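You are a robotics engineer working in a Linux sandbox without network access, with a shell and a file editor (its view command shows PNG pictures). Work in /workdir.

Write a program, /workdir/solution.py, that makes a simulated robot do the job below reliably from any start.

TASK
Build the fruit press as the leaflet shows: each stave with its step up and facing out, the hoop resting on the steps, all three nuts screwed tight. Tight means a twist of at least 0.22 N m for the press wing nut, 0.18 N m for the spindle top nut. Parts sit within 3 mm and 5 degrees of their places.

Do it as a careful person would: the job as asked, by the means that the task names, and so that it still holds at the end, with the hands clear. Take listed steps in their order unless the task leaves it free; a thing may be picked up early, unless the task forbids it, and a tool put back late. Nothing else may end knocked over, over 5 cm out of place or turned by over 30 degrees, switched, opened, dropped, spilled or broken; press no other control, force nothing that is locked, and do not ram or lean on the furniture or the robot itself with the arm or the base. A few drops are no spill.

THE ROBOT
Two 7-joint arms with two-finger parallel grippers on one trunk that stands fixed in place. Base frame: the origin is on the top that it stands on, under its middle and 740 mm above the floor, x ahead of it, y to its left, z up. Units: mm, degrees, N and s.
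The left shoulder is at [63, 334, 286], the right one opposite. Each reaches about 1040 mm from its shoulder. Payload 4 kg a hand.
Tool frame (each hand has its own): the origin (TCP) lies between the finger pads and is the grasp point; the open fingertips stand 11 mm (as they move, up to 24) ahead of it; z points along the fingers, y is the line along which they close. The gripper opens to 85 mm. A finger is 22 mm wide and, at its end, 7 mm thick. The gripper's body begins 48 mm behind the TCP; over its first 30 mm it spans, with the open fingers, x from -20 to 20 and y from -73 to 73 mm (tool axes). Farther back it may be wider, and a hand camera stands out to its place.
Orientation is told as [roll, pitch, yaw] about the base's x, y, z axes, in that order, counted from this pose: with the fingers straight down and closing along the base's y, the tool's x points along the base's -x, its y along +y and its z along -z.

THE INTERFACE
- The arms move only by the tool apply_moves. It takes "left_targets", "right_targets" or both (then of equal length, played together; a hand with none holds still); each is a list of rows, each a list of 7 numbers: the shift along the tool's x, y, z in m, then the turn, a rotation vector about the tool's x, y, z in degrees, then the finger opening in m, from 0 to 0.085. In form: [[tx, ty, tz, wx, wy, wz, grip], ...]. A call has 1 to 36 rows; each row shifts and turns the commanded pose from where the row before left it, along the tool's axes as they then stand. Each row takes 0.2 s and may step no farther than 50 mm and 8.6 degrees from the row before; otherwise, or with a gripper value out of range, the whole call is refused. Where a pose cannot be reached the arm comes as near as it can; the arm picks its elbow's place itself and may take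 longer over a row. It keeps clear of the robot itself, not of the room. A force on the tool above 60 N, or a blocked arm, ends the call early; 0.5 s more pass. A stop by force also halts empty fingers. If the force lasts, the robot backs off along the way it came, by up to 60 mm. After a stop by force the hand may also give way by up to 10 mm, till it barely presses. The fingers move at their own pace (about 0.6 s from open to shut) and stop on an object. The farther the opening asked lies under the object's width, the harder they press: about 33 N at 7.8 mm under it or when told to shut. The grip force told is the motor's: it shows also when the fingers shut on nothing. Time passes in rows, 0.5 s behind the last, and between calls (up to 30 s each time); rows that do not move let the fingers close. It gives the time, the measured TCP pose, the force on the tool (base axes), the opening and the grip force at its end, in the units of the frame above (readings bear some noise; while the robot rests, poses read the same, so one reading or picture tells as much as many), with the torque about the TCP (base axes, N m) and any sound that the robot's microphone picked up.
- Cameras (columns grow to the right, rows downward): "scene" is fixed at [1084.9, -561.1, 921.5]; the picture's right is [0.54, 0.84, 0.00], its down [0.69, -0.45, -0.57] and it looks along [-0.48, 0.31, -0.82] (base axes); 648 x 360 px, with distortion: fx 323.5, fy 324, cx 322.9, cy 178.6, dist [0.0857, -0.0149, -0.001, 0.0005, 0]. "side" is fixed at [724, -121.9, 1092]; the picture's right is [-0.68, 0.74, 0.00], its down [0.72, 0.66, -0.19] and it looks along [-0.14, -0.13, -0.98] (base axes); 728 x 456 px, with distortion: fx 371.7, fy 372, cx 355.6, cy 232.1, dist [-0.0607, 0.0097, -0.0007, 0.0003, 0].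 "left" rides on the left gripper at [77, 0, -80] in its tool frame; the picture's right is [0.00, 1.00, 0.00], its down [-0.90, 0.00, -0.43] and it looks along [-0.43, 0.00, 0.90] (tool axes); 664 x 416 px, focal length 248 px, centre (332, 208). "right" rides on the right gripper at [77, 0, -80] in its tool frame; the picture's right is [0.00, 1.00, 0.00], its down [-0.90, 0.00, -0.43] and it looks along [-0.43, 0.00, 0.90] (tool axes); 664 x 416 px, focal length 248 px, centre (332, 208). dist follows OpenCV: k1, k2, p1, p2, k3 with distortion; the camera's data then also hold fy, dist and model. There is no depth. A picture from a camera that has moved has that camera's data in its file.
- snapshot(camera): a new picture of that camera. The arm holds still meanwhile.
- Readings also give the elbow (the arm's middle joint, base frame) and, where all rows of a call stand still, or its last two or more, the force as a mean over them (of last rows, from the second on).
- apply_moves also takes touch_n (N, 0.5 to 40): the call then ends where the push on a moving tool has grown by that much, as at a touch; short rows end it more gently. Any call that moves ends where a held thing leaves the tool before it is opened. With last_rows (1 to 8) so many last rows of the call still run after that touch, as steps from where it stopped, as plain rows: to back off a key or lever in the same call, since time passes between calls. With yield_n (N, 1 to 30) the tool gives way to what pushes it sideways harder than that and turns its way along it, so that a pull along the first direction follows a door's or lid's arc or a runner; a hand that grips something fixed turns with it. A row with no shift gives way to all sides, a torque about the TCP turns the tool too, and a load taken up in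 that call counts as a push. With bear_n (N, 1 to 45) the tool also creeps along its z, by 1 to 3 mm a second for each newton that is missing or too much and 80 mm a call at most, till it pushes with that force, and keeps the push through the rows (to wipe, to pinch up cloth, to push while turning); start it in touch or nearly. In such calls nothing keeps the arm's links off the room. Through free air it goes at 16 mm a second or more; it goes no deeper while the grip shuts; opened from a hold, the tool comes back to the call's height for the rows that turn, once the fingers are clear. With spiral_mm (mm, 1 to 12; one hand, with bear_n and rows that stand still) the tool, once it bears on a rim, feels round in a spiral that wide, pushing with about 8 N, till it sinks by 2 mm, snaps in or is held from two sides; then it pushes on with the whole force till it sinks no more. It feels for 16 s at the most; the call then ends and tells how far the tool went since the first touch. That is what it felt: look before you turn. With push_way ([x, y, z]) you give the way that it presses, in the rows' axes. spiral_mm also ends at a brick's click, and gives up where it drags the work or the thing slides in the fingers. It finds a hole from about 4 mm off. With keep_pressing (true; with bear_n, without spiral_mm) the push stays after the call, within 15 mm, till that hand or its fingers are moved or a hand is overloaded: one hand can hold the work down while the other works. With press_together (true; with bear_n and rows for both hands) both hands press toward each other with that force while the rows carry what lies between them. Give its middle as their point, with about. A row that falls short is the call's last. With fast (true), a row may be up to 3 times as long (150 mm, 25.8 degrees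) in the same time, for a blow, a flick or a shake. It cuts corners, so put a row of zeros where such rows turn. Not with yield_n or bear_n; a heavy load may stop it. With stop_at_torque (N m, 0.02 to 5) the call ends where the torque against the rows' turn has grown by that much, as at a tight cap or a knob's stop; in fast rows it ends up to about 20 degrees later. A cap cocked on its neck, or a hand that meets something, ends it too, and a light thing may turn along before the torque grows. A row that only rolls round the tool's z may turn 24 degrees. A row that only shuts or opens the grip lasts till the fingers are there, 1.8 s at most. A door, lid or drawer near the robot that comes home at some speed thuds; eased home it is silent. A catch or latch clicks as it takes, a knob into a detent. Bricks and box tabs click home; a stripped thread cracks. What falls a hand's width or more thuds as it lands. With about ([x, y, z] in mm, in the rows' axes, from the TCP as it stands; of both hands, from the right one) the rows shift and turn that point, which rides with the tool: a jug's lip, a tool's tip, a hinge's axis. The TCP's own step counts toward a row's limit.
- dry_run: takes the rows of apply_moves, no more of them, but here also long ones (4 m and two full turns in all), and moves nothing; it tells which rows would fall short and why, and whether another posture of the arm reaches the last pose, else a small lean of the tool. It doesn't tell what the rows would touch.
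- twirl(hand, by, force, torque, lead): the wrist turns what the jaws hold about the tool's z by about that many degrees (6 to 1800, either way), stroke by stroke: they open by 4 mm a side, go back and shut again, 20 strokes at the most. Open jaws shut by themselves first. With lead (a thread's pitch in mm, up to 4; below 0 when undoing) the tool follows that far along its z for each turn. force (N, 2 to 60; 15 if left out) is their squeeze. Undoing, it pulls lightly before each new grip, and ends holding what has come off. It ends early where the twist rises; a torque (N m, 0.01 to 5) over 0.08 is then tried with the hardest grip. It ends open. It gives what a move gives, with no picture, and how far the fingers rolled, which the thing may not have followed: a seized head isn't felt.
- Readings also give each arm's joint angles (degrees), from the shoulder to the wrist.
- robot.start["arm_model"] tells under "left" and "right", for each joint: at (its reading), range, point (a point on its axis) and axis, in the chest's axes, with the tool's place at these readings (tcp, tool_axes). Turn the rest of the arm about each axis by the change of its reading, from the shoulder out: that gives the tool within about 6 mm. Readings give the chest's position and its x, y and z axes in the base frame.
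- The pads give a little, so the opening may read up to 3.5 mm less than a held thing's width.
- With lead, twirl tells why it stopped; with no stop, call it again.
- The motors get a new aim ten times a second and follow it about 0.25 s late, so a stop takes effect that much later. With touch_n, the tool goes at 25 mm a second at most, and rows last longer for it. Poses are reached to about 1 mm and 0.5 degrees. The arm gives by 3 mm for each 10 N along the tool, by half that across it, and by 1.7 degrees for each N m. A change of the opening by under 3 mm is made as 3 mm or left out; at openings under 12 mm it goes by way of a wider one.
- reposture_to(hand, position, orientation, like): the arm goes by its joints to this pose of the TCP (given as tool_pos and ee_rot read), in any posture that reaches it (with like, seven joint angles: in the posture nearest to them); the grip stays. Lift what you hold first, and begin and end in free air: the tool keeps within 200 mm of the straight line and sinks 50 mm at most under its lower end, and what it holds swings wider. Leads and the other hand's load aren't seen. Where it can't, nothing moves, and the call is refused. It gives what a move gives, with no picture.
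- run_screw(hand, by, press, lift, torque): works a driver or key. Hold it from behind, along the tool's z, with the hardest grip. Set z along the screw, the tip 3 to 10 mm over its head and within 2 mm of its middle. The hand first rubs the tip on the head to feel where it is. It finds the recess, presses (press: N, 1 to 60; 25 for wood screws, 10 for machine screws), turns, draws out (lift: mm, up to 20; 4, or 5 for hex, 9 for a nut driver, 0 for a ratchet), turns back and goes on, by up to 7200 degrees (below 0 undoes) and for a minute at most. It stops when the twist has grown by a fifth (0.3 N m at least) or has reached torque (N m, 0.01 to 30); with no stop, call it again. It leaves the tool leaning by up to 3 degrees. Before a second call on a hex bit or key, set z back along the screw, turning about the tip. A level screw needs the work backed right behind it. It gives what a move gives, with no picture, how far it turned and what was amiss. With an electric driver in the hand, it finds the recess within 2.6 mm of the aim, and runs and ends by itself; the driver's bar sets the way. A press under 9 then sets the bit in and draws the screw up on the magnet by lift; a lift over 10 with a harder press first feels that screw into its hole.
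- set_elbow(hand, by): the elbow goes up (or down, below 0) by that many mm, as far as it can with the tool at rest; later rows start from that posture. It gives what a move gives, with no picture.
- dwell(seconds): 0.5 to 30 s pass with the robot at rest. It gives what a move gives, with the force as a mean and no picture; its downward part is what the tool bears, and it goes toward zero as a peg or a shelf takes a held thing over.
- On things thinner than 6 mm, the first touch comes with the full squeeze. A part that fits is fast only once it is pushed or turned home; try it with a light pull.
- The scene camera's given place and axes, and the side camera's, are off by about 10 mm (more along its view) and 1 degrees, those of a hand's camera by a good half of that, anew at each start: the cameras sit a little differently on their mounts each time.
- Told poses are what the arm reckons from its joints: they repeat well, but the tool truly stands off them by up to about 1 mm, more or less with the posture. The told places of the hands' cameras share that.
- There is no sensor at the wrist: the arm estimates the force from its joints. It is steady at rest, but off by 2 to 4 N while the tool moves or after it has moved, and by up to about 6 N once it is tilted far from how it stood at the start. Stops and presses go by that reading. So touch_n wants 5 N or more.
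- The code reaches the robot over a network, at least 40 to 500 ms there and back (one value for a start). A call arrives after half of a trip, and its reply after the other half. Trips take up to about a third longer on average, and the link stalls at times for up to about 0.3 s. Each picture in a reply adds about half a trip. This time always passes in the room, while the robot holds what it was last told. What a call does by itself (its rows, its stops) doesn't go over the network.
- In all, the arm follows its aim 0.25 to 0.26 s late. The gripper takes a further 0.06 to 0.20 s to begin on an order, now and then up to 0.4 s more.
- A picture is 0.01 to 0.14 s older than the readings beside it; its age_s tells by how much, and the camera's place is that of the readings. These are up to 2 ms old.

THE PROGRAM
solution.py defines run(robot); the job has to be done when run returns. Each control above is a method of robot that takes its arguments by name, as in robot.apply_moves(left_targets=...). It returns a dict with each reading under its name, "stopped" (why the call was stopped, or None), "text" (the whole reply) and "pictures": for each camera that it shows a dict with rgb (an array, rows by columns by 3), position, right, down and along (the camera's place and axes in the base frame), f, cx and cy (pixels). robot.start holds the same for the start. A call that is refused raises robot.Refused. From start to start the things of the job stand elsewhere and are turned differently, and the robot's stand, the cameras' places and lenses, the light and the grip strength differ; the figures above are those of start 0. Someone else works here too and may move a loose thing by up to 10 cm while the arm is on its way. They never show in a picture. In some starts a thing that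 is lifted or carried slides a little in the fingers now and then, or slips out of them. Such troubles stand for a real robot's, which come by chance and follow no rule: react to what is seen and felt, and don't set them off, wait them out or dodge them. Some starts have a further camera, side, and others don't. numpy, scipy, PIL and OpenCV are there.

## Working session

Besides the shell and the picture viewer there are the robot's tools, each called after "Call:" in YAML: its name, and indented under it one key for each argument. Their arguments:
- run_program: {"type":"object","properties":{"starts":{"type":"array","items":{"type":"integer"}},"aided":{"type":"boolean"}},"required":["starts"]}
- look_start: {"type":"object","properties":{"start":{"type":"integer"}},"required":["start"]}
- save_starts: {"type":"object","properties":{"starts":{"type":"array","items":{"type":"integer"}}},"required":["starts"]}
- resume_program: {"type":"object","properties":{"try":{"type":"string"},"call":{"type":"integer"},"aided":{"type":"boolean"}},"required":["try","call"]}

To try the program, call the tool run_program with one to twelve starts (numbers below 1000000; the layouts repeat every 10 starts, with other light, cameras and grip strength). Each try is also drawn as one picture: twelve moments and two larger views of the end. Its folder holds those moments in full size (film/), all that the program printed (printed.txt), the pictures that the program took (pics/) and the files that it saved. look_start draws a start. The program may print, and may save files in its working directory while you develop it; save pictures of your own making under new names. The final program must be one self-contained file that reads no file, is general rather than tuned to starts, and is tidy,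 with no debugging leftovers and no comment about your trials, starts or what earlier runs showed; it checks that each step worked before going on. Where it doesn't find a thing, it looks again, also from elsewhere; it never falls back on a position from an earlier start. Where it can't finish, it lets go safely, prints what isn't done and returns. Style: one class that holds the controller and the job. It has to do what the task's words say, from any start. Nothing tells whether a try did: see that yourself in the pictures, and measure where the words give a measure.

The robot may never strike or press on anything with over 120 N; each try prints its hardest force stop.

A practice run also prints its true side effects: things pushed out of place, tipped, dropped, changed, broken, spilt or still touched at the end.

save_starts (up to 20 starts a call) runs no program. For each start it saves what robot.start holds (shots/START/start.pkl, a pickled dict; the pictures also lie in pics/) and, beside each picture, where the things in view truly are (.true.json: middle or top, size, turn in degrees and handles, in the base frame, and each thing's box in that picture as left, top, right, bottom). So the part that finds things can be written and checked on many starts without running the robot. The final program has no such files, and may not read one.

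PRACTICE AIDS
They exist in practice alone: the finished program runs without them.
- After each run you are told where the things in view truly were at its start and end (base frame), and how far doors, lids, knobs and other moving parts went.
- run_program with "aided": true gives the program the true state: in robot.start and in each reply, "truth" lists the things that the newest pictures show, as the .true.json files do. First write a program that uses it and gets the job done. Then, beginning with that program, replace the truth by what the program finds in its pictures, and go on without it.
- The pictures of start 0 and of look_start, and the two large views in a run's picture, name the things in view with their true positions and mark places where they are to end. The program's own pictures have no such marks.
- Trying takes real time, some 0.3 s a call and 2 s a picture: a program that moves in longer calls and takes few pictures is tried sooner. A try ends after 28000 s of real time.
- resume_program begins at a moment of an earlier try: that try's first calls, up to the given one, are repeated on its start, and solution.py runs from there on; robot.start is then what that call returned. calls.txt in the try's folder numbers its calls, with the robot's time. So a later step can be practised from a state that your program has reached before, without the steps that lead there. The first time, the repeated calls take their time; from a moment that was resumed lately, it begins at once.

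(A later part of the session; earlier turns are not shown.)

```bash
cd /workdir && cat src/a_geometry.py src/b_parts.py src/c_vision.py
```

```text
"""Builds the fruit press: ring, staves, hoop, plunger, beam, wing nuts, turning bar, top nut.

Units are mm, degrees and N. Poses are 4 x 4 matrices in the robot's base frame.
"""
from itertools import combinations, product
from types import SimpleNamespace as Record

import cv2
import numpy as np
from scipy import ndimage
from scipy.optimize import least_squares
from scipy.spatial import ConvexHull
from scipy.spatial.transform import Rotation

X, Y, Z = np.eye(3)


# ---------------------------------------------------------------- poses

def unit(v):
    v = np.asarray(v, float)
    return v / np.maximum(np.linalg.norm(v, axis=-1, keepdims=True), 1e-12)


def shift(x=0.0, y=0.0, z=0.0):
    T = np.eye(4)
    T[:3, 3] = x, y, z
    return T


def turn(axis, angle=1.0):
    """Turn by the rotation vector axis * angle."""
    T = np.eye(4)
    T[:3, :3] = cv2.Rodrigues(np.radians(np.asarray(axis, float) * angle))[0]
    return T


def frame(origin, z, x):
    """Pose at origin with this z axis, and its x axis as near to x as can be."""
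    T = shift(*origin)
    z = unit(z)
    y = unit(np.cross(z, x))
    T[:3, :3] = np.stack([np.cross(y, z), y, z], axis=1)
    return T


def inverse(T):
    return np.linalg.inv(T)


def place(T, points):
    return np.asarray(points, float) @ T[:3, :3].T + T[:3, 3]


def place_balls(poses, balls):
    """The balls (rows of centre and radius) as they lie at each of these poses."""
    centres = balls[:, :3] @ poses[:, :3, :3].transpose(0, 2, 1) + poses[:, None, :3, 3]
    return np.dstack([centres, np.broadcast_to(balls[:, 3], centres.shape[:2])])


def about(point, T):
    """The turn T, made about a point."""
    return shift(*point) @ T @ shift(*-np.asarray(point, float))


def rotation_vector(R):
    return Rotation.from_matrix(R[:3, :3]).as_rotvec(degrees=True)


def heading(angle):
    return np.array([np.cos(np.radians(angle)), np.sin(np.radians(angle)), 0.0])


def bearing(v):
    return float(np.degrees(np.arctan2(v[1], v[0])))


def angle_between(a, b):
    return float(np.degrees(np.arccos(np.clip(unit(a) @ unit(b), -1, 1))))


def wrap(angle, period=360.0):
    return (angle + period / 2) % period - period / 2


def distance(a, b):
    return float(np.linalg.norm(np.asarray(a, float) - b))


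def level(T):
    """The upright pose with the same origin and heading."""
    return shift(*T[:3, 3]) @ turn(Z, bearing(T[:3, 0]))


def blend(A, B, stride=40.0, swing=8.0, long_way=False):
    """Poses after A up to B: z leans over the short way, while the pose rolls about it."""
    lean = unit(np.cross(A[:3, 2], B[:3, 2])) * angle_between(A[:3, 2], B[:3, 2])
    roll = bearing((turn(lean) @ A)[:3, :3].T @ B[:3, 0])
    if long_way:
        roll -= np.copysign(360, roll)
    count = int(max(distance(A[:3, 3], B[:3, 3]) / stride, np.hypot(np.linalg.norm(lean), roll) / swing)) + 1
    shares = np.arange(1, count + 1)[:, None] / count
    leans, rolls = (Rotation.from_rotvec(shares * v, degrees=True).as_matrix() for v in (lean, roll * Z))
    poses = np.tile(np.eye(4), (count, 1, 1))
    poses[:, :3, :3] = leans @ A[:3, :3] @ rolls
    poses[:, :3, 3] = A[:3, 3] + shares * (B[:3, 3] - A[:3, 3])
    return poses


def through(start, poses, **steps):
    """The way from start through these poses, in small steps."""
    return np.concatenate([blend(A, B, **steps) for A, B in zip([start, *poses], poses)])


def apart(A, B):
    """Distance and angle between two poses."""
    return distance(A[:3, 3], B[:3, 3]), float(np.linalg.norm(rotation_vector(inverse(A) @ B)))


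# ---------------------------------------------------------------- shapes
#
# A shape holds what a camera can see of a thing and what a hand can bump into:
#   edges   rows of point, direction and the normals of the two faces that meet there
#   cones   rows of two axis points and two radii, whose outlines depend on the view
#   solids  convex pieces, each an array of corner points

def shape(edges=(), cones=(), solids=()):
    return Record(edges=np.reshape(edges, (-1, 4, 3)), cones=np.reshape(cones, (-1, 8)),
                  solids=[np.asarray(s, float) for s in solids], hulls=None)


def join(*shapes):
    return shape(np.concatenate([s.edges for s in shapes]), np.concatenate([s.cones for s in shapes]),
                 [solid for s in shapes for solid in s.solids])


def moved(s, T):
    edges = s.edges @ T[:3, :3].T
    edges[:, 0] += T[:3, 3]
    cones = np.c_[place(T, s.cones[:, :3]), place(T, s.cones[:, 3:6]), s.cones[:, 6:]]
    return shape(edges, cones, [place(T, solid) for solid in s.solids])


def bulk(s):
    """The shape without anything to match in a picture."""
    return shape(solids=s.solids)


def line(a, b, n1, n2, step):
    a, b = np.asarray(a, float), np.asarray(b, float)
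    count = max(1, round(distance(a, b) / step))
    return [(a + (b - a) * (i + 0.5) / count, unit(b - a), n1, n2) for i in range(count)]


def rectangle(width, depth, x=0.0, y=0.0):
    return np.array([(-1, -1), (1, -1), (1, 1), (-1, 1)]) * (width / 2, depth / 2) + (x, y)


def circle(radius, count=24, x=0.0, y=0.0):
    angles = np.linspace(0, 2 * np.pi, count, endpoint=False)
    return np.c_[x + radius * np.cos(angles), y + radius * np.sin(angles)]


def rim(outline, z, face=1, hole=False, step=3.0):
    """Edges round an anticlockwise outline on a face that looks up (1) or down (-1)."""
    edges = []
    for a, b in zip(outline, np.roll(outline, -1, axis=0)):
        side = unit([b[1] - a[1], a[0] - b[0], 0])
        edges += line([*a, z], [*b, z], face * Z, face * Z if hole else side, step)
    return shape(edges)


def prism(outline, z0, z1, step=3.0, foot=True):
    """A convex anticlockwise outline drawn up from z0 to z1."""
    outline = np.asarray(outline, float)
    sides = np.roll(outline, -1, axis=0) - outline
    normals = unit(np.c_[sides[:, 1], -sides[:, 0], np.zeros(len(sides))])
    edges = []
    for corner, n1, n2 in zip(outline, normals, np.roll(normals, 1, axis=0)):
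        if n1 @ n2 < 0.85:
            edges += line([*corner, z0], [*corner, z1], n1, n2, step)
    body = shape(edges, solids=[[(*corner, z) for corner in outline for z in (z0, z1)]])
    ends = [(z1, 1), (z0, -1)] if foot else [(z1, 1)]
    return join(body, *[rim(outline, z, face, step=step) for z, face in ends])


def box(width, depth, z0, z1, x=0.0, y=0.0, **options):
    return prism(rectangle(width, depth, x, y), z0, z1, **options)


def rod(r0, r1, z0, z1, ends=(1, -1), step=3.0):
    """A cylinder or cone on the z axis, with rims at the named ends (1 top, -1 foot)."""
    corners = [(*p, z) for r, z in ((r0, z0), (r1, z1)) for p in circle(r, 12 if r0 < 20 else 24)]
    body = shape(cones=[0, 0, z0, 0, 0, z1, r0, r1], solids=[corners])
    rims = [rim(circle(r, max(16, int(6.3 * r / step))), z, face, step=99)
            for r, z, face in ((r1, z1, 1), (r0, z0, -1)) if face in ends]
    return join(body, *rims)


def tube(inner, outer, z0, z1, step=3.0):
    count = int(6.3 * outer / step)
    sector = [(*(r * heading(a)[:2]), z) for r in (inner + 0.4, outer) for a in (-7.5, 7.5) for z in (z0, z1)]
    body = shape(cones=[0, 0, z0, 0, 0, z1, outer, outer],
                 solids=[place(turn(Z, a), sector) for a in range(0, 360, 15)])
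    return join(body, *[rim(circle(r, count), z, face, hole=r == inner, step=99)
                        for r in (inner, outer) for z, face in ((z1, 1), (z0, -1))])


def hulls(s):
    """Face planes, bounding boxes and bounding spheres of a shape's solids."""
    if s.hulls is None:
        faces = [np.unique(ConvexHull(solid).equations.round(4), axis=0) for solid in s.solids]
        most = max(len(f) for f in faces)
        centres = np.array([solid.mean(axis=0) for solid in s.solids])
        lows, highs = (np.array([end(solid, axis=0) for solid in s.solids]) for end in (np.min, np.max))
        s.hulls = Record(
            planes=np.array([np.vstack([f] + [f[:1]] * (most - len(f))) for f in faces]), centres=centres,
            lows=lows, highs=highs, low=lows.min(axis=0), high=highs.max(axis=0),
            radii=np.array([np.linalg.norm(solid - c, axis=1).max() for solid, c in zip(s.solids, centres)]))
    return s.hulls


def hidden(s, T, eye, points):
    """Which points the shape at pose T hides from the eye."""
    h, back = hulls(s), inverse(T)
    eye, points = place(back, eye), place(back, points)
    rays = points - eye
    along = np.clip((h.centres - eye) @ rays.T / (rays ** 2).sum(axis=1), 0, 1)
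    gaps = np.linalg.norm(eye + along[..., None] * rays - h.centres[:, None], axis=2)
    solid, ray = np.nonzero(gaps < h.radii[:, None])
    planes = h.planes[solid]
    start = planes[..., :3] @ eye + planes[..., 3] + 0.3
    slope = np.einsum("nfk,nk->nf", planes[..., :3], rays[ray])
    slope[slope == 0] = 1e-9
    cut = -start / slope
    enter = np.where(slope < 0, cut, 0).max(axis=1, initial=0)
    leave = np.where(slope > 0, cut, 1).min(axis=1, initial=1)
    result = np.zeros(len(points), bool)
    result[ray[enter < leave]] = True
    return result


def gaps_to(s, T, balls, enough):
    """For each set of balls (rows of centre and radius), its distance to the shape at pose T."""
    h = hulls(s)
    result = np.full(len(balls), float(enough))
    centres = place(inverse(T), balls[..., :3])
    outside = np.maximum(h.low - centres, centres - h.high).max(axis=-1)
    which, ball = np.nonzero(outside - balls[..., 3] < enough)
    centres, radii = centres[which, ball], balls[which, ball, 3]
    for planes, low, high in zip(h.planes, h.lows, h.highs):
        rough = np.linalg.norm(np.maximum(np.maximum(low - centres, centres - high), 0), axis=1)
        near = rough - radii < enough
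        if near.any():
            depth = (centres[near] @ planes[:, :3].T + planes[:, 3]).max(axis=1)
            np.minimum.at(result, which[near], np.where(depth > 0, np.maximum(depth, rough[near]), depth) - radii[near])
    return result


def visible_edges(s, T, eye, others=()):
    """Points and directions, in the shape's frame, of the edges and outlines that the eye sees."""
    local = place(inverse(T), eye)
    facing = (np.einsum("nfk,nk->nf", s.edges[:, 2:], unit(local - s.edges[:, 0])) > 0.03).any(axis=1)
    points, ways = [s.edges[facing, 0]], [s.edges[facing, 1]]
    for cone in s.cones:
        a, b, ra, rb = cone[:3], cone[3:6], cone[6], cone[7]
        axis, length = unit(b - a), distance(a, b)
        height = (local - a) @ axis
        out = local - a - height * axis
        cos = (ra + (rb - ra) * height / length) / max(np.linalg.norm(out), 1e-6)
        if abs(cos) < 0.97:
            count = max(2, int(length / 2.5))
            for side in (1, -1):
                radial = cos * unit(out) + side * np.sqrt(1 - cos ** 2) * np.cross(axis, unit(out))
                way = b - a + (rb - ra) * radial
                points.append(a + ra * radial + np.outer((np.arange(count) + 0.5) / count, way))
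                ways.append(np.tile(unit(way), (count, 1)))
    points, ways = np.concatenate(points), np.concatenate(ways)
    for other, pose in [(s, T), *others]:
        keep = ~hidden(other, pose, eye, place(T, points))
        points, ways = points[keep], ways[keep]
    return points, ways


# ---------------------------------------------------------------- the parts
#
# Each part's frame has z up as it stands in the finished press, with the origin in its foot.
# The base's x runs from post to post and its spout points along -y.

MAT_TOP, RAIL_TOP = 8.0, 21.0
PAN_FLOOR = 30.0
POST_X, POST_SHOULDER, POST_TOP = 82.0, 170.0, 203.0
RING_HEIGHT, SLOT_RADIUS = 17.0, 50.0
SLOT_ANGLES = tuple(range(18, 360, 36))
STAVE_HEIGHT, STAVE_STEP = 102.0, 88.0
HOOP_RADIUS, HOOP_HEIGHT = 54.5, 26.0
PLUNGER_HEIGHT = 92.0
BEAM_HEIGHT, SQUARE_FOOT, SQUARE_TOP, SPINDLE_TOP = 16.0, 60.5, 71.0, 86.5
BAR_HEIGHT = 12.0
TOP_NUT_RADIUS, TOP_NUT_HEIGHT = 13.5, 12.9


def slot_pose(angle):
    """A stave's pose in the ring's slot at this angle: its step looks along its own -y."""
    return turn(Z, angle + 90) @ shift(0, -SLOT_RADIUS)


def make_base(a=111.5, b=82.0, power=5.0, wall=5.0, top=37.9, low=22.0, post_x=POST_X, r=7.9, shoulder=167.0,
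              stud=3.9, cone=199.0):
    def oval(a, b):
        c = circle(1, 720)
        points = c * (a, b) / (np.abs(c) ** power).sum(axis=1, keepdims=True) ** (1 / power)
        return points[::10]

    pan = join(prism(oval(a, b), low, top, step=5), rim(oval(a - wall, b - wall), top, hole=True, step=5))
    at_spout = (np.abs(pan.edges[:, 0, 0]) < 12) & (pan.edges[:, 0, 1] < 0)
    walls = [[(*p, z) for p in (*oval(a, b)[[i, (i + 3) % 72]], *oval(a - wall, b - wall)[[i, (i + 3) % 72]])
              for z in (0, top)] for i in range(0, 72, 3)]
    floor = [(*p, z) for p in oval(a - wall, b - wall)[::3] for z in (0, PAN_FLOOR)]
    post = join(rod(r, r, PAN_FLOOR, shoulder, ends=(1,)), rod(stud, stud, shoulder, cone, ends=()),
                rod(stud, 2.0, cone, POST_TOP, ends=()))
    return join(shape(pan.edges[~at_spout], solids=walls + [floor]), box(20, 22, low + 2, top - 2, y=-b - 10.5),
                moved(post, shift(post_x)), moved(post, shift(-post_x)))


def make_ring(inner=40.0, outer=63.0, top=RING_HEIGHT, slot_w=24.0, slot_d=12.0, slot_r=SLOT_RADIUS, ear_w=26.0,
              ear_end=95.3, ear_top=10.0, hole=8.9, hole_x=POST_X):
    slots = [moved(rim(rectangle(slot_w, slot_d, y=-slot_r), top, hole=True), turn(Z, a + 90)) for a in SLOT_ANGLES]
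    ear = join(box(ear_end - 58, ear_w, 0, ear_top, x=(ear_end + 58) / 2),
               rim(circle(hole, 20, hole_x), ear_top, hole=True))
    return join(tube(inner, outer, 0, top), ear, moved(ear, turn(Z, 180)), *slots)


def make_stave(w=24.0, d=12.0, step=STAVE_STEP, top=STAVE_HEIGHT, tongue=6.0):
    return join(box(w, d, 1.4, step), bulk(box(w - 2.8, d - 2.8, 0, 1.4)), box(w, tongue, step, top, y=(d - tongue) / 2))


def make_hoop(inner=52.0, outer=55.8, top=HOOP_HEIGHT):
    return tube(inner, outer, 0, top)


def make_plunger(r=39.4, disc=15.6, stem=12.3, neck=89.0, cap=12.35, top=PLUNGER_HEIGHT):
    return join(rod(r, r, 0, disc), rod(stem, stem, disc, neck, ends=()), rod(cap, cap, neck, top))


def make_beam(length=195.5, width=28.0, top=BEAM_HEIGHT, hole=4.5, collar=13.2, collar_top=24.2, r=8.1, foot=-42.5,
              flange=9.5, flange_foot=55.3, square=10.0, stud=3.1, cone=82.5):
    holes = [rim(circle(hole, 16, x), top, hole=True) for x in (POST_X, -POST_X)]
    return join(box(length, width, 0, top), *holes, rod(r, r, foot, 0, ends=(-1,)), rod(collar, collar, top, collar_top),
                rod(r, r, collar_top, flange_foot, ends=()), rod(flange, flange, flange_foot, SQUARE_FOOT, step=2),
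                box(square, square, SQUARE_FOOT, SQUARE_TOP, step=2), rod(stud, stud, SQUARE_TOP, cone, ends=()),
                rod(stud, 1.5, cone, SPINDLE_TOP, ends=()))


def make_bar(hub=27.0, top=BAR_HEIGHT, hole=11.2, r=3.0, grip=5.85, neck=39.0, end=65.0):
    arm = join(rod(r, r, hub / 2, neck, ends=()), rod(grip, grip, neck, end - 3, ends=(-1,)),
               rod(grip, grip - 2.5, end - 3, end, ends=(1,)))
    holes = [rim(rectangle(hole, hole), z, face, hole=True, step=2) for z, face in ((top, 1), (0, -1))]
    return join(box(hub, hub, 0, top, step=2), *holes,
                *[moved(arm, shift(z=top / 2) @ turn(Y, a)) for a in (90, -90)])


def make_wing_nut(r=8.8, top=11.0, hole=3.8, thick=3.7, r1=12.5, z1=4.0, r2=20.9, z2=15.3, r3=19.2, z3=20.8, r4=13.6,
                  z4=21.7, z0=3.3, r5=7.2):
    outline = [(r5, z0), (r1, z1), (r2, z2), (r3, z3), (r4, z4), (r5, top)]
    wing = moved(prism(outline, -thick / 2, thick / 2, step=1.5), turn(X, 90))
    holes = [rim(circle(hole, 16), z, face, hole=True) for z, face in ((top, 1), (0, -1))]
    return join(rod(r, r, 0, top, step=1.5), *holes, wing, moved(wing, turn(Z, 180)))


def make_top_nut(r=TOP_NUT_RADIUS, top=TOP_NUT_HEIGHT, hole=3.8):
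    holes = [rim(circle(hole, 16), z, face, hole=True) for z, face in ((top, 1), (0, -1))]
    return join(rod(r, r, 0, top, step=1.5), *holes)


def make_rack(w=270.0, y0=-145.0, y1=135.0, rail_w=247.0, rail_d=21.5, rail_top=21.0, peg_x=110.0, peg_y=-110.0,
              peg_top=18.0, peg=3.2, block=19.0, rest_x=58.0, rest_w=12.0, rest_d=41.0, rest_top=59.0):
    """The rack's frame lies on the table amid its ten slots; the stave steps look along -y."""
    rails = [box(rail_w, rail_d, MAT_TOP, rail_top, y=y, step=6) for y in (35, -35)]
    pegs = [moved(rod(peg, peg, MAT_TOP, peg_top, ends=(1,)), shift(x, peg_y)) for x in (peg_x, -peg_x)]
    rests = [box(rest_w, rest_d, MAT_TOP, rest_top, x=x, y=107, step=6) for x in (rest_x, -rest_x)]
    return join(box(w, y1 - y0, 0, MAT_TOP, y=(y0 + y1) / 2, step=6), *rails, *pegs, *rests,
                box(block, block, MAT_TOP, 18, y=-110))


def make_mat(w=270.0, d=270.0):
    return box(w, d, 0, MAT_TOP, step=6)


def make_leaflet(w=442.0, h=306.0, lean=30.0):
    """A board that leans back toward +y on a wedge."""
    board = moved(box(w, 3, 0, h, y=1.5, step=8), turn(X, -lean))
    return join(board, shape(solids=[np.vstack([board.solids[0], board.solids[0] * (1, 1, 0)])]))


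def make_robot_stand(arms):
    """The camera mast and the arms' pedestals."""
    pedestals = [moved(rod(50, 50, 0, arm.points[1, 2] + 50), shift(*arm.points[0, :2])) for arm in arms]
    return bulk(join(rod(46, 46, 0, 52), rod(32, 32, 52, 210), rod(22, 22, 210, 1100), *pedestals))


RACK_SLOTS = [shift(x, y, MAT_TOP) for x in range(-104, 105, 52) for y in (-35, 35)]
RACK_BEAM = shift(0, 107, 53.6)

# ---------------------------------------------------------------- pictures
#
# A view holds a picture, its camera's pose (x right, y down, z along the view),
# its lens, and a mask of the pixels that the robot's own fingers leave free.

def make_view(picture, mount=np.eye(4)):
    rgb = picture["rgb"]
    told = frame(picture["position"], picture["along"], picture["right"])
    lab = cv2.cvtColor(rgb.astype(np.float32) / 255, cv2.COLOR_RGB2Lab)
    return Record(rgb=rgb, lab=cv2.GaussianBlur(lab, (0, 0), 0.6), told=told, pose=told @ mount,
                  focal=np.array([picture["f"], picture.get("fy", picture["f"])]),
                  centre=np.array([picture["cx"], picture["cy"]]) - 0.5,
                  dist=np.asarray(picture.get("dist", np.zeros(5)), float),
                  free=np.ones(rgb.shape[:2], np.uint8), slopes={}, maps=None)


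def project(view, points):
    local = place(inverse(view.pose), points)
    flat = local[..., :2] / np.maximum(local[..., 2:], 1.0)
    if view.dist.any():
        r2 = np.minimum((flat ** 2).sum(axis=-1, keepdims=True), 2.0)
        flat = flat * (1 + view.dist[0] * r2 + view.dist[1] * r2 ** 2)
    return np.where(local[..., 2:] > 1, flat * view.focal + view.centre, -1e4)


def sample(image, pixels, smooth=cv2.INTER_LINEAR):
    """The image at these pixels, zero outside."""
    flat = pixels.reshape(-1, 2).astype(np.float32)
    padded = np.zeros((len(flat) // 1024 + 1, 1024, 2), np.float32)
    padded.reshape(-1, 2)[:len(flat)] = np.clip(flat, -100, 5000)
    values = cv2.remap(image, padded, None, smooth)
    return values.reshape(-1, *image.shape[2:])[:len(flat)].reshape(pixels.shape[:-1] + image.shape[2:])


def in_sight(view, pixels, border=3):
    size = np.array(view.free.shape[::-1])
    inside = ((pixels > border) & (pixels < size - 1 - border)).all(axis=-1)
    return inside & (sample(view.free, pixels, cv2.INTER_NEAREST) > 0)


def edge_pixels(view, points, ways):
    """Pixels of edge points, and the normals of the edges there."""
    pixels = project(view, points)
    along = unit(project(view, points + 0.2 * ways) - pixels)
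    return pixels, np.stack([-along[..., 1], along[..., 0]], axis=-1)


def find_edges(view, pixels, normals, reach):
    """Offset along each normal to the likeliest edge within reach pixels, and its contrast."""
    steps = np.arange(-2 * np.ceil(reach) - 3, 2 * np.ceil(reach) + 4) / 2
    along = np.stack([normals[:, 1], -normals[:, 0]], axis=1)
    scan = pixels[:, None] + steps[:, None] * normals[:, None]
    profile = sum(sample(view.lab, scan + k * along[:, None], cv2.INTER_CUBIC) for k in (-1, 0, 1)) / 3
    slope = np.linalg.norm(profile[:, 2:] - profile[:, :-2], axis=2)
    before, middle, after = slope[:, :-2], slope[:, 1:-1], slope[:, 2:]
    steps = steps[2:-2]
    peak = (middle >= before) & (middle > after) & in_sight(view, scan[:, 2:-2])
    merit = np.where(peak, np.sqrt(middle) * np.exp(-(steps / reach) ** 2), 0)
    best = np.arange(len(pixels)), merit.argmax(axis=1)
    a, b, c = before[best], middle[best], after[best]
    offset = steps[best[1]] + 0.25 * np.clip((c - a) / np.maximum(2 * b - a - c, 1e-6), -1, 1)
    return offset, np.where(merit[best] > 0, b, 0)


def fit(s, T, views, spread, reaches=(8, 5, 3, 2, 1.5, 1.5), others=(), axes=None):
    """Move the shape from pose T till its edges lie on those in the views.

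    spread is how far the pose may be off, along and about the axes of the pose `axes`
    (by default the shape's own); 0 holds that freedom fixed. The result has the pose, the
    share of its edge points that found an edge, and their number.
    """
    spread = np.asarray(spread, float)
    axes = T if axes is None else axes
    grip = inverse(axes) @ T
    x = np.zeros(6)

    def pose(x):
        return axes @ shift(*x[:3] * spread[:3]) @ turn(x[3:] * spread[3:]) @ grip

    share, count = 0.0, 0
    for reach in reaches:
        now, slopes, offsets, contrasts = pose(x), [], [], []
        nudged = [pose(x + 1e-3 * e) for e in np.eye(6)]
        for view in views:
            points, ways = visible_edges(s, now, view.pose[:3, 3], others)
            pixels, normals = edge_pixels(view, place(now, points), ways @ now[:3, :3].T)
            seen = in_sight(view, pixels)
            points, pixels, normals = points[seen], pixels[seen], normals[seen]
            offset, contrast = find_edges(view, pixels, normals, reach)
            slopes.append(np.stack([((project(view, place(n, points)) - pixels) * normals).sum(axis=1) / 1e-3
                                    for n in nudged], axis=1))
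            offsets.append(offset)
            contrasts.append(contrast)
        slope, offset, contrast = map(np.concatenate, (slopes, offsets, contrasts))
        count = len(offset)
        if count < 8:
            return Record(pose=T, share=0.0, count=count)
        trust = contrast ** 2 / (contrast ** 2 + 3.0 ** 2)
        step = np.zeros(6)
        for scale in (0.6, 0.4, 0.3, 0.3):
            weight = trust / (1 + ((offset - slope @ step) / (scale * reach)) ** 2) ** 2
            normal = slope.T * weight @ slope + np.eye(6)
            step = np.linalg.solve(normal, slope.T @ (weight * offset) - x)
        x = x + step
        share = float(np.mean(trust * np.exp(-((offset - slope @ step) / 0.8) ** 2)))
    return Record(pose=pose(x), share=share, count=count)


def slope_map(view, blur):
    """Per pixel, the products of the colour slopes, scaled so that a clear edge counts 1."""
    if blur not in view.slopes:
        gx, gy = (cv2.Sobel(view.lab, cv2.CV_32F, *d, scale=0.125) for d in ((1, 0), (0, 1)))
        xx, xy, yy = ((a * b).sum(axis=2) for a, b in ((gx, gx), (gx, gy), (gy, gy)))
        products = np.dstack([xx - yy, 2 * xy]) * (view.free / (xx + yy + 3.0 ** 2))[..., None]
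        view.slopes[blur] = cv2.GaussianBlur(products.astype(np.float32), (0, 0), blur) * np.float32(1 + 0.6 * blur)
    return view.slopes[blur]


def sweep(s, poses, shifts, views, blur, others=(), most=200):
    """Score each pose at each shift by how well the shape's edges run along those in the views."""
    scores = np.zeros((len(poses), len(shifts)))
    for i, T in enumerate(poses):
        total = 1e-6
        for view in views:
            points, ways = visible_edges(s, T, view.pose[:3, 3], others)
            if not len(points):
                continue
            pick = np.linspace(0, len(points) - 1, min(most, len(points))).astype(int)
            points = place(T, points[pick])
            _, n = edge_pixels(view, points, ways[pick] @ T[:3, :3].T)
            pixels = project(view, points + shifts[:, None])
            doubled = np.c_[n[:, 0] ** 2 - n[:, 1] ** 2, 2 * n[:, 0] * n[:, 1]]
            scores[i] += (sample(slope_map(view, blur), pixels) * doubled).sum(axis=(1, 2))
            total = total + in_sight(view, pixels).sum(axis=1) + 0.15 * len(points)
        scores[i] /= total
    return scores


def search(s, poses, shifts, views, blur, spread, others=(), keep=6):
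    """Fits from the best of these poses and shifts, the best first."""
    scores = sweep(s, poses, shifts, views, blur, others, most=100)
    middle = shift(*(hulls(s).low + hulls(s).high) / 2)
    results = []
    for i in np.argsort(-scores.max(axis=1))[:keep]:
        T = shift(*shifts[scores[i].argmax()]) @ poses[i]
        results.append(fit(s, T, views, spread, (2.5 * blur, 1.7 * blur, 3, 2, 1.5), others, shift(*(T @ middle)[:3, 3])))
    return sorted(results, key=lambda result: -result.share)


def grid(radius, step, heights=(0,)):
    ticks = np.arange(-(radius // step), radius // step + 1) * step
    return np.array([p for p in product(ticks, ticks, heights) if np.hypot(*p[:2]) <= radius], float)
```

```bash
cd /workdir && cat src/d_arm.py src/d_grips.py
```

```text
# ---------------------------------------------------------------- arms and hands

HANDS = ("right", "left")
DOWN = np.diag([-1.0, 1.0, -1.0, 1.0])
CAMERA = frame([77, 0, -80], [-0.43, 0, 0.90], Y)
WIDE = 85.0
NEAREST, FARTHEST = 258.0, 722.0


def make_arm(start, hand):
    """The arm's joint points, joint axes and tool pose with all joints at zero."""
    model = start["arm_model"][hand]
    chest = frame(start["chest position"], start["chest axes"][2], start["chest axes"][0])
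    arm = Record(points=place(chest, model["point"]), axes=unit(model["axis"]) @ chest[:3, :3].T,
                 tool=chest @ frame(model["tcp"], model["tool_axes"][2], model["tool_axes"][0]))
    tools, points, axes = arm_chain(arm, -np.array([model["at"]]))
    return Record(points=points[0], axes=axes[0], tool=tools[0], limits=np.array(model["range"]),
                  wrist=place(inverse(tools[0]), points[0, 5]))


def arm_chain(arm, postures):
    """Tool poses, joint points and joint axes for rows of joint angles."""
    angles = np.radians(postures)[..., None, None]
    cross = np.cross(np.eye(3), arm.axes[:, None])
    links = np.tile(np.eye(4), (len(postures), 7, 1, 1))
    links[..., :3, :3] += np.sin(angles) * cross + (1 - np.cos(angles)) * (cross @ cross)
    links[..., :3, 3] = arm.points - np.einsum("njab,jb->nja", links[..., :3, :3], arm.points)
    for j in range(1, 7):
        links[:, j] = links[:, j - 1] @ links[:, j]
    points, axes = (np.einsum("njab,jb->nja", links[..., :3, :3], v) for v in (arm.points, arm.axes))
    return links[:, 6] @ arm.tool, points + links[..., :3, 3], axes


def follow(arm, postures, goals, rounds=2):
    """Postures that reach the goals with the least joint motion, as the robot chooses them."""
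    for _ in range(rounds):
        tools, points, axes = arm_chain(arm, postures)
        left = goals[:, :3, :3] @ tools[:, :3, :3].transpose(0, 2, 1)
        error = np.c_[(goals - tools)[:, :3, 3] / 1000, (left - left.transpose(0, 2, 1))[:, [2, 0, 1], [1, 2, 0]] / 2]
        slopes = np.dstack([np.cross(axes, tools[:, None, :3, 3] - points) / 1000, axes])
        normal = slopes.transpose(0, 2, 1) @ slopes + 1e-5 * np.eye(6)
        postures = postures + np.degrees(slopes @ np.linalg.solve(normal, error[..., None]))[..., 0]
    return postures


def track(arm, posture, way):
    postures = []
    for goal in way:
        posture = follow(arm, posture[None], goal[None])[0]
        postures.append(posture)
    return np.array(postures)


def stretch(arm, tools):
    """From the shoulder to the wrist, for each tool pose."""
    return tools[:, :3, :3] @ arm.wrist + tools[:, :3, 3] - arm.points[1]


def elbow_up(arm, tools):
    """The postures that reach these tool poses with the elbow at its highest."""
    def zyz(R):
        return np.degrees(np.c_[np.arctan2(R[:, 1, 2], R[:, 0, 2]), np.arccos(np.clip(R[:, 2, 2], -1, 1)),
                                np.arctan2(R[:, 2, 1], -R[:, 2, 0])])

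    upper, fore = distance(arm.points[3], arm.points[1]), distance(arm.points[5], arm.points[3])
    out = stretch(arm, tools)
    span = np.clip(np.linalg.norm(out, axis=1), upper - fore + 1, upper + fore - 1)
    lift = np.degrees(np.arccos((upper ** 2 + span ** 2 - fore ** 2) / (2 * upper * span)))
    bend = np.degrees(np.arccos((span ** 2 - upper ** 2 - fore ** 2) / (2 * upper * fore)))
    lean = np.degrees(np.arctan2(np.hypot(out[:, 0], out[:, 1]), out[:, 2])) - lift
    slew = np.degrees(np.arctan2(out[:, 1], out[:, 0]))
    forearm = Rotation.from_euler("ZY", np.c_[slew, lean + bend], degrees=True).as_matrix()
    wrist = zyz(forearm.transpose(0, 2, 1) @ tools[:, :3, :3] @ arm.tool[:3, :3].T)
    senses = np.sign(arm.axes.sum(axis=1))
    return follow(arm, np.c_[slew, lean, 0 * slew, bend, wrist] * senses, tools)


def leeway(arm, postures):
    """Degrees that each posture keeps from the joints' ends, a straight wrist and a straight elbow."""
    ends = np.minimum(postures - arm.limits[:, 0], arm.limits[:, 1] - postures)
    return np.min([(ends * (1, 1, 1, 2, 1, 1.5, 1)).min(axis=1), postures[:, 5] - 12, postures[:, 3] - 10], axis=0)


def within_reach(arm, tools, nearest, farthest):
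    """The poses, slid level toward or away from the shoulder till the arm reaches them."""
    out = stretch(arm, tools)
    flat = np.hypot(out[:, 0], out[:, 1])
    least, most = (np.sqrt(np.maximum(r ** 2 - out[:, 2] ** 2, 170 ** 2)) for r in (nearest, farthest))
    tools = tools.copy()
    tools[:, :2, 3] += out[:, :2] * (np.clip(flat, least, most) / flat - 1)[:, None]
    return tools


def arm_balls(arm, postures):
    """Balls along the upper arm and the forearm, for each posture."""
    points = arm_chain(arm, postures)[1]
    shares = np.linspace(0.2, 1, 9)[:, None]
    centres = np.hstack([points[:, [a]] + shares * (points[:, [b]] - points[:, [a]]) for a, b in ((1, 3), (3, 5))])
    return np.dstack([centres, np.full(centres.shape[:2], 52.0)])


def fingertip(gap):
    """How far the fingertips stand ahead of the TCP; they swing forward as they shut."""
    return np.sqrt(57.5 ** 2 - (gap / 2 - 5.7) ** 2) - 33


def hand_balls(gap):
    """Balls that fill the gripper, its camera and the wrist, in the tool's frame."""
    def fill(radius, xs, a, b, count):
        return [(x, y, z, radius) for x in xs for y, z in np.linspace(a, b, count)]

    y, tip = gap / 2, fingertip(gap)
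    finger = np.array(
        fill(0.5, (-10.5, 0, 10.5), (y + 0.5, tip - 0.5), (y + 6, tip - 0.5), 2)
        + fill(3.25, (-7.75, 0, 7.75), (y + 3.25, tip - 3.25), (y + 3.25, tip - 35), 7)
        + fill(3.5, (-7.5, 0, 7.5), (y + 7, tip - 9), (y + 10, tip - 35), 5)
        + fill(7, (-7, 7), (y + 12, tip - 40), (y + 25, tip - 51), 3)
        + fill(7, (-5, 5), (y + 25, tip - 51), (55 + gap / 12, -63 - gap / 3.5), 5)
        + fill(6.5, (-13, 0, 13), (y + 7.6, tip - 44.5), (13, -77), 6)
        + fill(10, (-10, 10), (8, -68), (45, -72), 4)
        + fill(22, (-9, 9), (0, -100), (20, -100), 2))
    body = (fill(43, (0,), (0, -128), (0, -310), 7) + fill(43, (45,), (0, -148), (0, -165), 2)
            + fill(26, (50, 83), (0, -104), (0, -104), 1) + fill(20, (-37,), (0, -98), (0, -118), 2))
    return np.vstack([finger, finger * (1, -1, 1, 1), body])


def outline_balls(s, spacing=7.0):
    """Small balls over a shape's corners, edges and rods."""
    rods = [np.linspace(cone[[0, 1, 2, 6]], cone[[3, 4, 5, 7]], 8)[1:-1] for cone in s.cones if cone[6] < 14]
    points = np.concatenate([*s.solids, s.edges[:, 0]])
    points = points[np.unique(np.round(points / spacing), axis=0, return_index=True)[1]]
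    return np.vstack([np.c_[points, np.full(len(points), 1.0)], *rods])


def mask_fingers(view, gap):
    """Mark the pixels of a hand camera's view that its own gripper covers."""
    balls = hand_balls(gap)
    centres = place(view.told @ inverse(CAMERA), balls[:, :3])
    depths = place(inverse(view.pose), centres)[:, 2]
    for pixel, depth, ball in zip(project(view, centres), depths, balls):
        if ball[3] < 15 and depth > 15:
            cv2.circle(view.free, np.int32(np.round(pixel)), int(view.focal[0] * (ball[3] + 1.8) / depth + 1), 0, -1)


# ---------------------------------------------------------------- ways to hold and to lay down the parts

LIFT = 30.0


def pinches(centre, closing, approach, width, tilts, bites, slides=(0,), spare=7.0, steepest=180, cost=0.0):
    """Grips across `closing`, tilted about it, whose fingertips pass the centre by each bite.

    A grip holds the tool's pose in the part's frame. Deep grips amid the pads cost least.
    Those tilted by no more than `steepest` will do for fitting the part.
    """
    grips = []
    for tilt, bite, slide, side in product(tilts, bites, slides, (1, -1)):
        z = turn(closing, tilt)[:3, :3] @ approach
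        x = np.cross(side * closing, z)
        grips.append(Record(pose=frame(np.add(centre, (bite - fingertip(width)) * z + slide * x), z, x), width=width,
                            opening=min(width + 2 * spare, WIDE),
                            cost=cost + (max(bites) - bite) / (np.ptp(bites) + 2) * 2 + abs(slide) * 0.15,
                            final=abs(tilt) <= steepest and (steepest > 0 or slide == 0)))
    return grips


def both_ways(*values):
    return sorted({*values, *(-v for v in values)})


def spun(step, end=360):
    return [turn(Z, a) for a in range(0, end, step)]


def attitudes(step):
    """Turns that point z every way, with half a turn of rolls for each."""
    return [turn(Z, heading) @ turn(X, lean) @ roll for lean in range(0, 181, step)
            for heading in np.linspace(0, 360, max(1, round(360 * np.sin(np.radians(lean)) / step)), endpoint=False)
            for roll in spun(step, 180)]


def lowest(s, T):
    return place(T, np.concatenate(s.solids))[:, 2].min()


def grounded(s, T, height=0.0):
    """The pose, raised or lowered till the shape's lowest point is at this height."""
    return shift(z=height - lowest(s, T)) @ T


def make_part(name, s, grips, twins, stands, cradles=()):
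    """A loose part.

    Its twins are the turns that leave it as it was, its stands the ways to set it down on the table,
    its cradles the places on the rack where it lies without rolling.
    """
    return Record(name=name, shape=s, grips=grips, twins=np.array(twins), stands=[grounded(s, T) for T in stands],
                  cradles=cradles, radius=np.linalg.norm(np.concatenate(s.solids)[:, :2], axis=1).max(), pose=None, in_hand=None)


def ring_part():
    grips = [grip for a in range(36, 145, 9) for grip in
             pinches(51.5 * heading(a) + 11 * Z, heading(a), -Z, 22, both_ways(0, 10, 18, 26, 34), (8, 6, 4, 2), spare=9)]
    return make_part("ring", make_ring(), grips, spun(180), spun(30, 180))


def stave_part():
    grips = pinches((0, 0, 80), Y, -Z, 12, both_ways(0, 8, 16, 24, 32), (22, 14, 7), both_ways(0, 4), spare=6)
    return make_part("stave", make_stave(), grips, spun(360), spun(30))


def hoop_part():
    grips = pinches((53.5, 0, 22), X, -Z, 4, both_ways(0, 10, 20, 30, 40), (16, 10, 6, 3), steepest=20)
    return make_part("hoop", make_hoop(), grips, spun(20), spun(360))


def plunger_part():
    grips = pinches((0, 0, 82), Y, -Z, 26, both_ways(0, 15, 30, 40, 50, 60), (14, 9), spare=6, steepest=15)
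    return make_part("plunger", make_plunger(), grips, spun(20), spun(360))


def beam_part():
    grips = [grip for closing in (X, Y)
             for grip in pinches((0, 0, 66), closing, -Z, 10, both_ways(0, 10, 20, 30), (4.5,), spare=10)]
    return make_part("beam", make_beam(), grips, spun(180), [])


def wing_nut_part():
    wing_tips = pinches((0, 0, 15.5), X, -Z, 42, range(-170, 181, 10), (9, 6, 4, 2.5), both_ways(0, 4, 7.5), steepest=0)
    hub_faces = pinches((0, 0, 5.5), Z, -Y, 11, range(-50, 51, 10), (-2, -3.6, -5), both_ways(0, 4, 7), 5, -1, 3)
    hub_sides = pinches((0, 0, 5.5), Y, -Z, 17.6, range(-150, 181, 30), (4, 1), spare=6, steepest=-1, cost=3)
    grips = wing_tips + hub_faces + hub_sides
    stands = [spin @ turn(X, lean) for spin in spun(30, 180) for lean in both_ways(0, 18, 90)]
    cradles = [shift(*slot[:2, 3], RAIL_TOP + 6.3) @ turn(Y, a) @ turn(Z, 90) @ shift(z=-5.5)
               for slot in RACK_SLOTS for a in (90, -90)]
    return make_part("wing nut", make_wing_nut(), grips, spun(180), stands, cradles)


def bar_part():
    grips = pinches((0, 0, 6), Y, -Z, 27, both_ways(0, 15, 30), (4, 2))
    return make_part("bar", make_bar(), grips, spun(180), spun(30, 180))


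def top_nut_part():
    grips = pinches((0, 0, 7), Y, -Z, 27, both_ways(0, 15, 30, 40, 50, 60), (5, 3, 1), both_ways(0, 4, 7), steepest=0)
    return make_part("top nut", make_top_nut(), grips, spun(20), spun(360))
```

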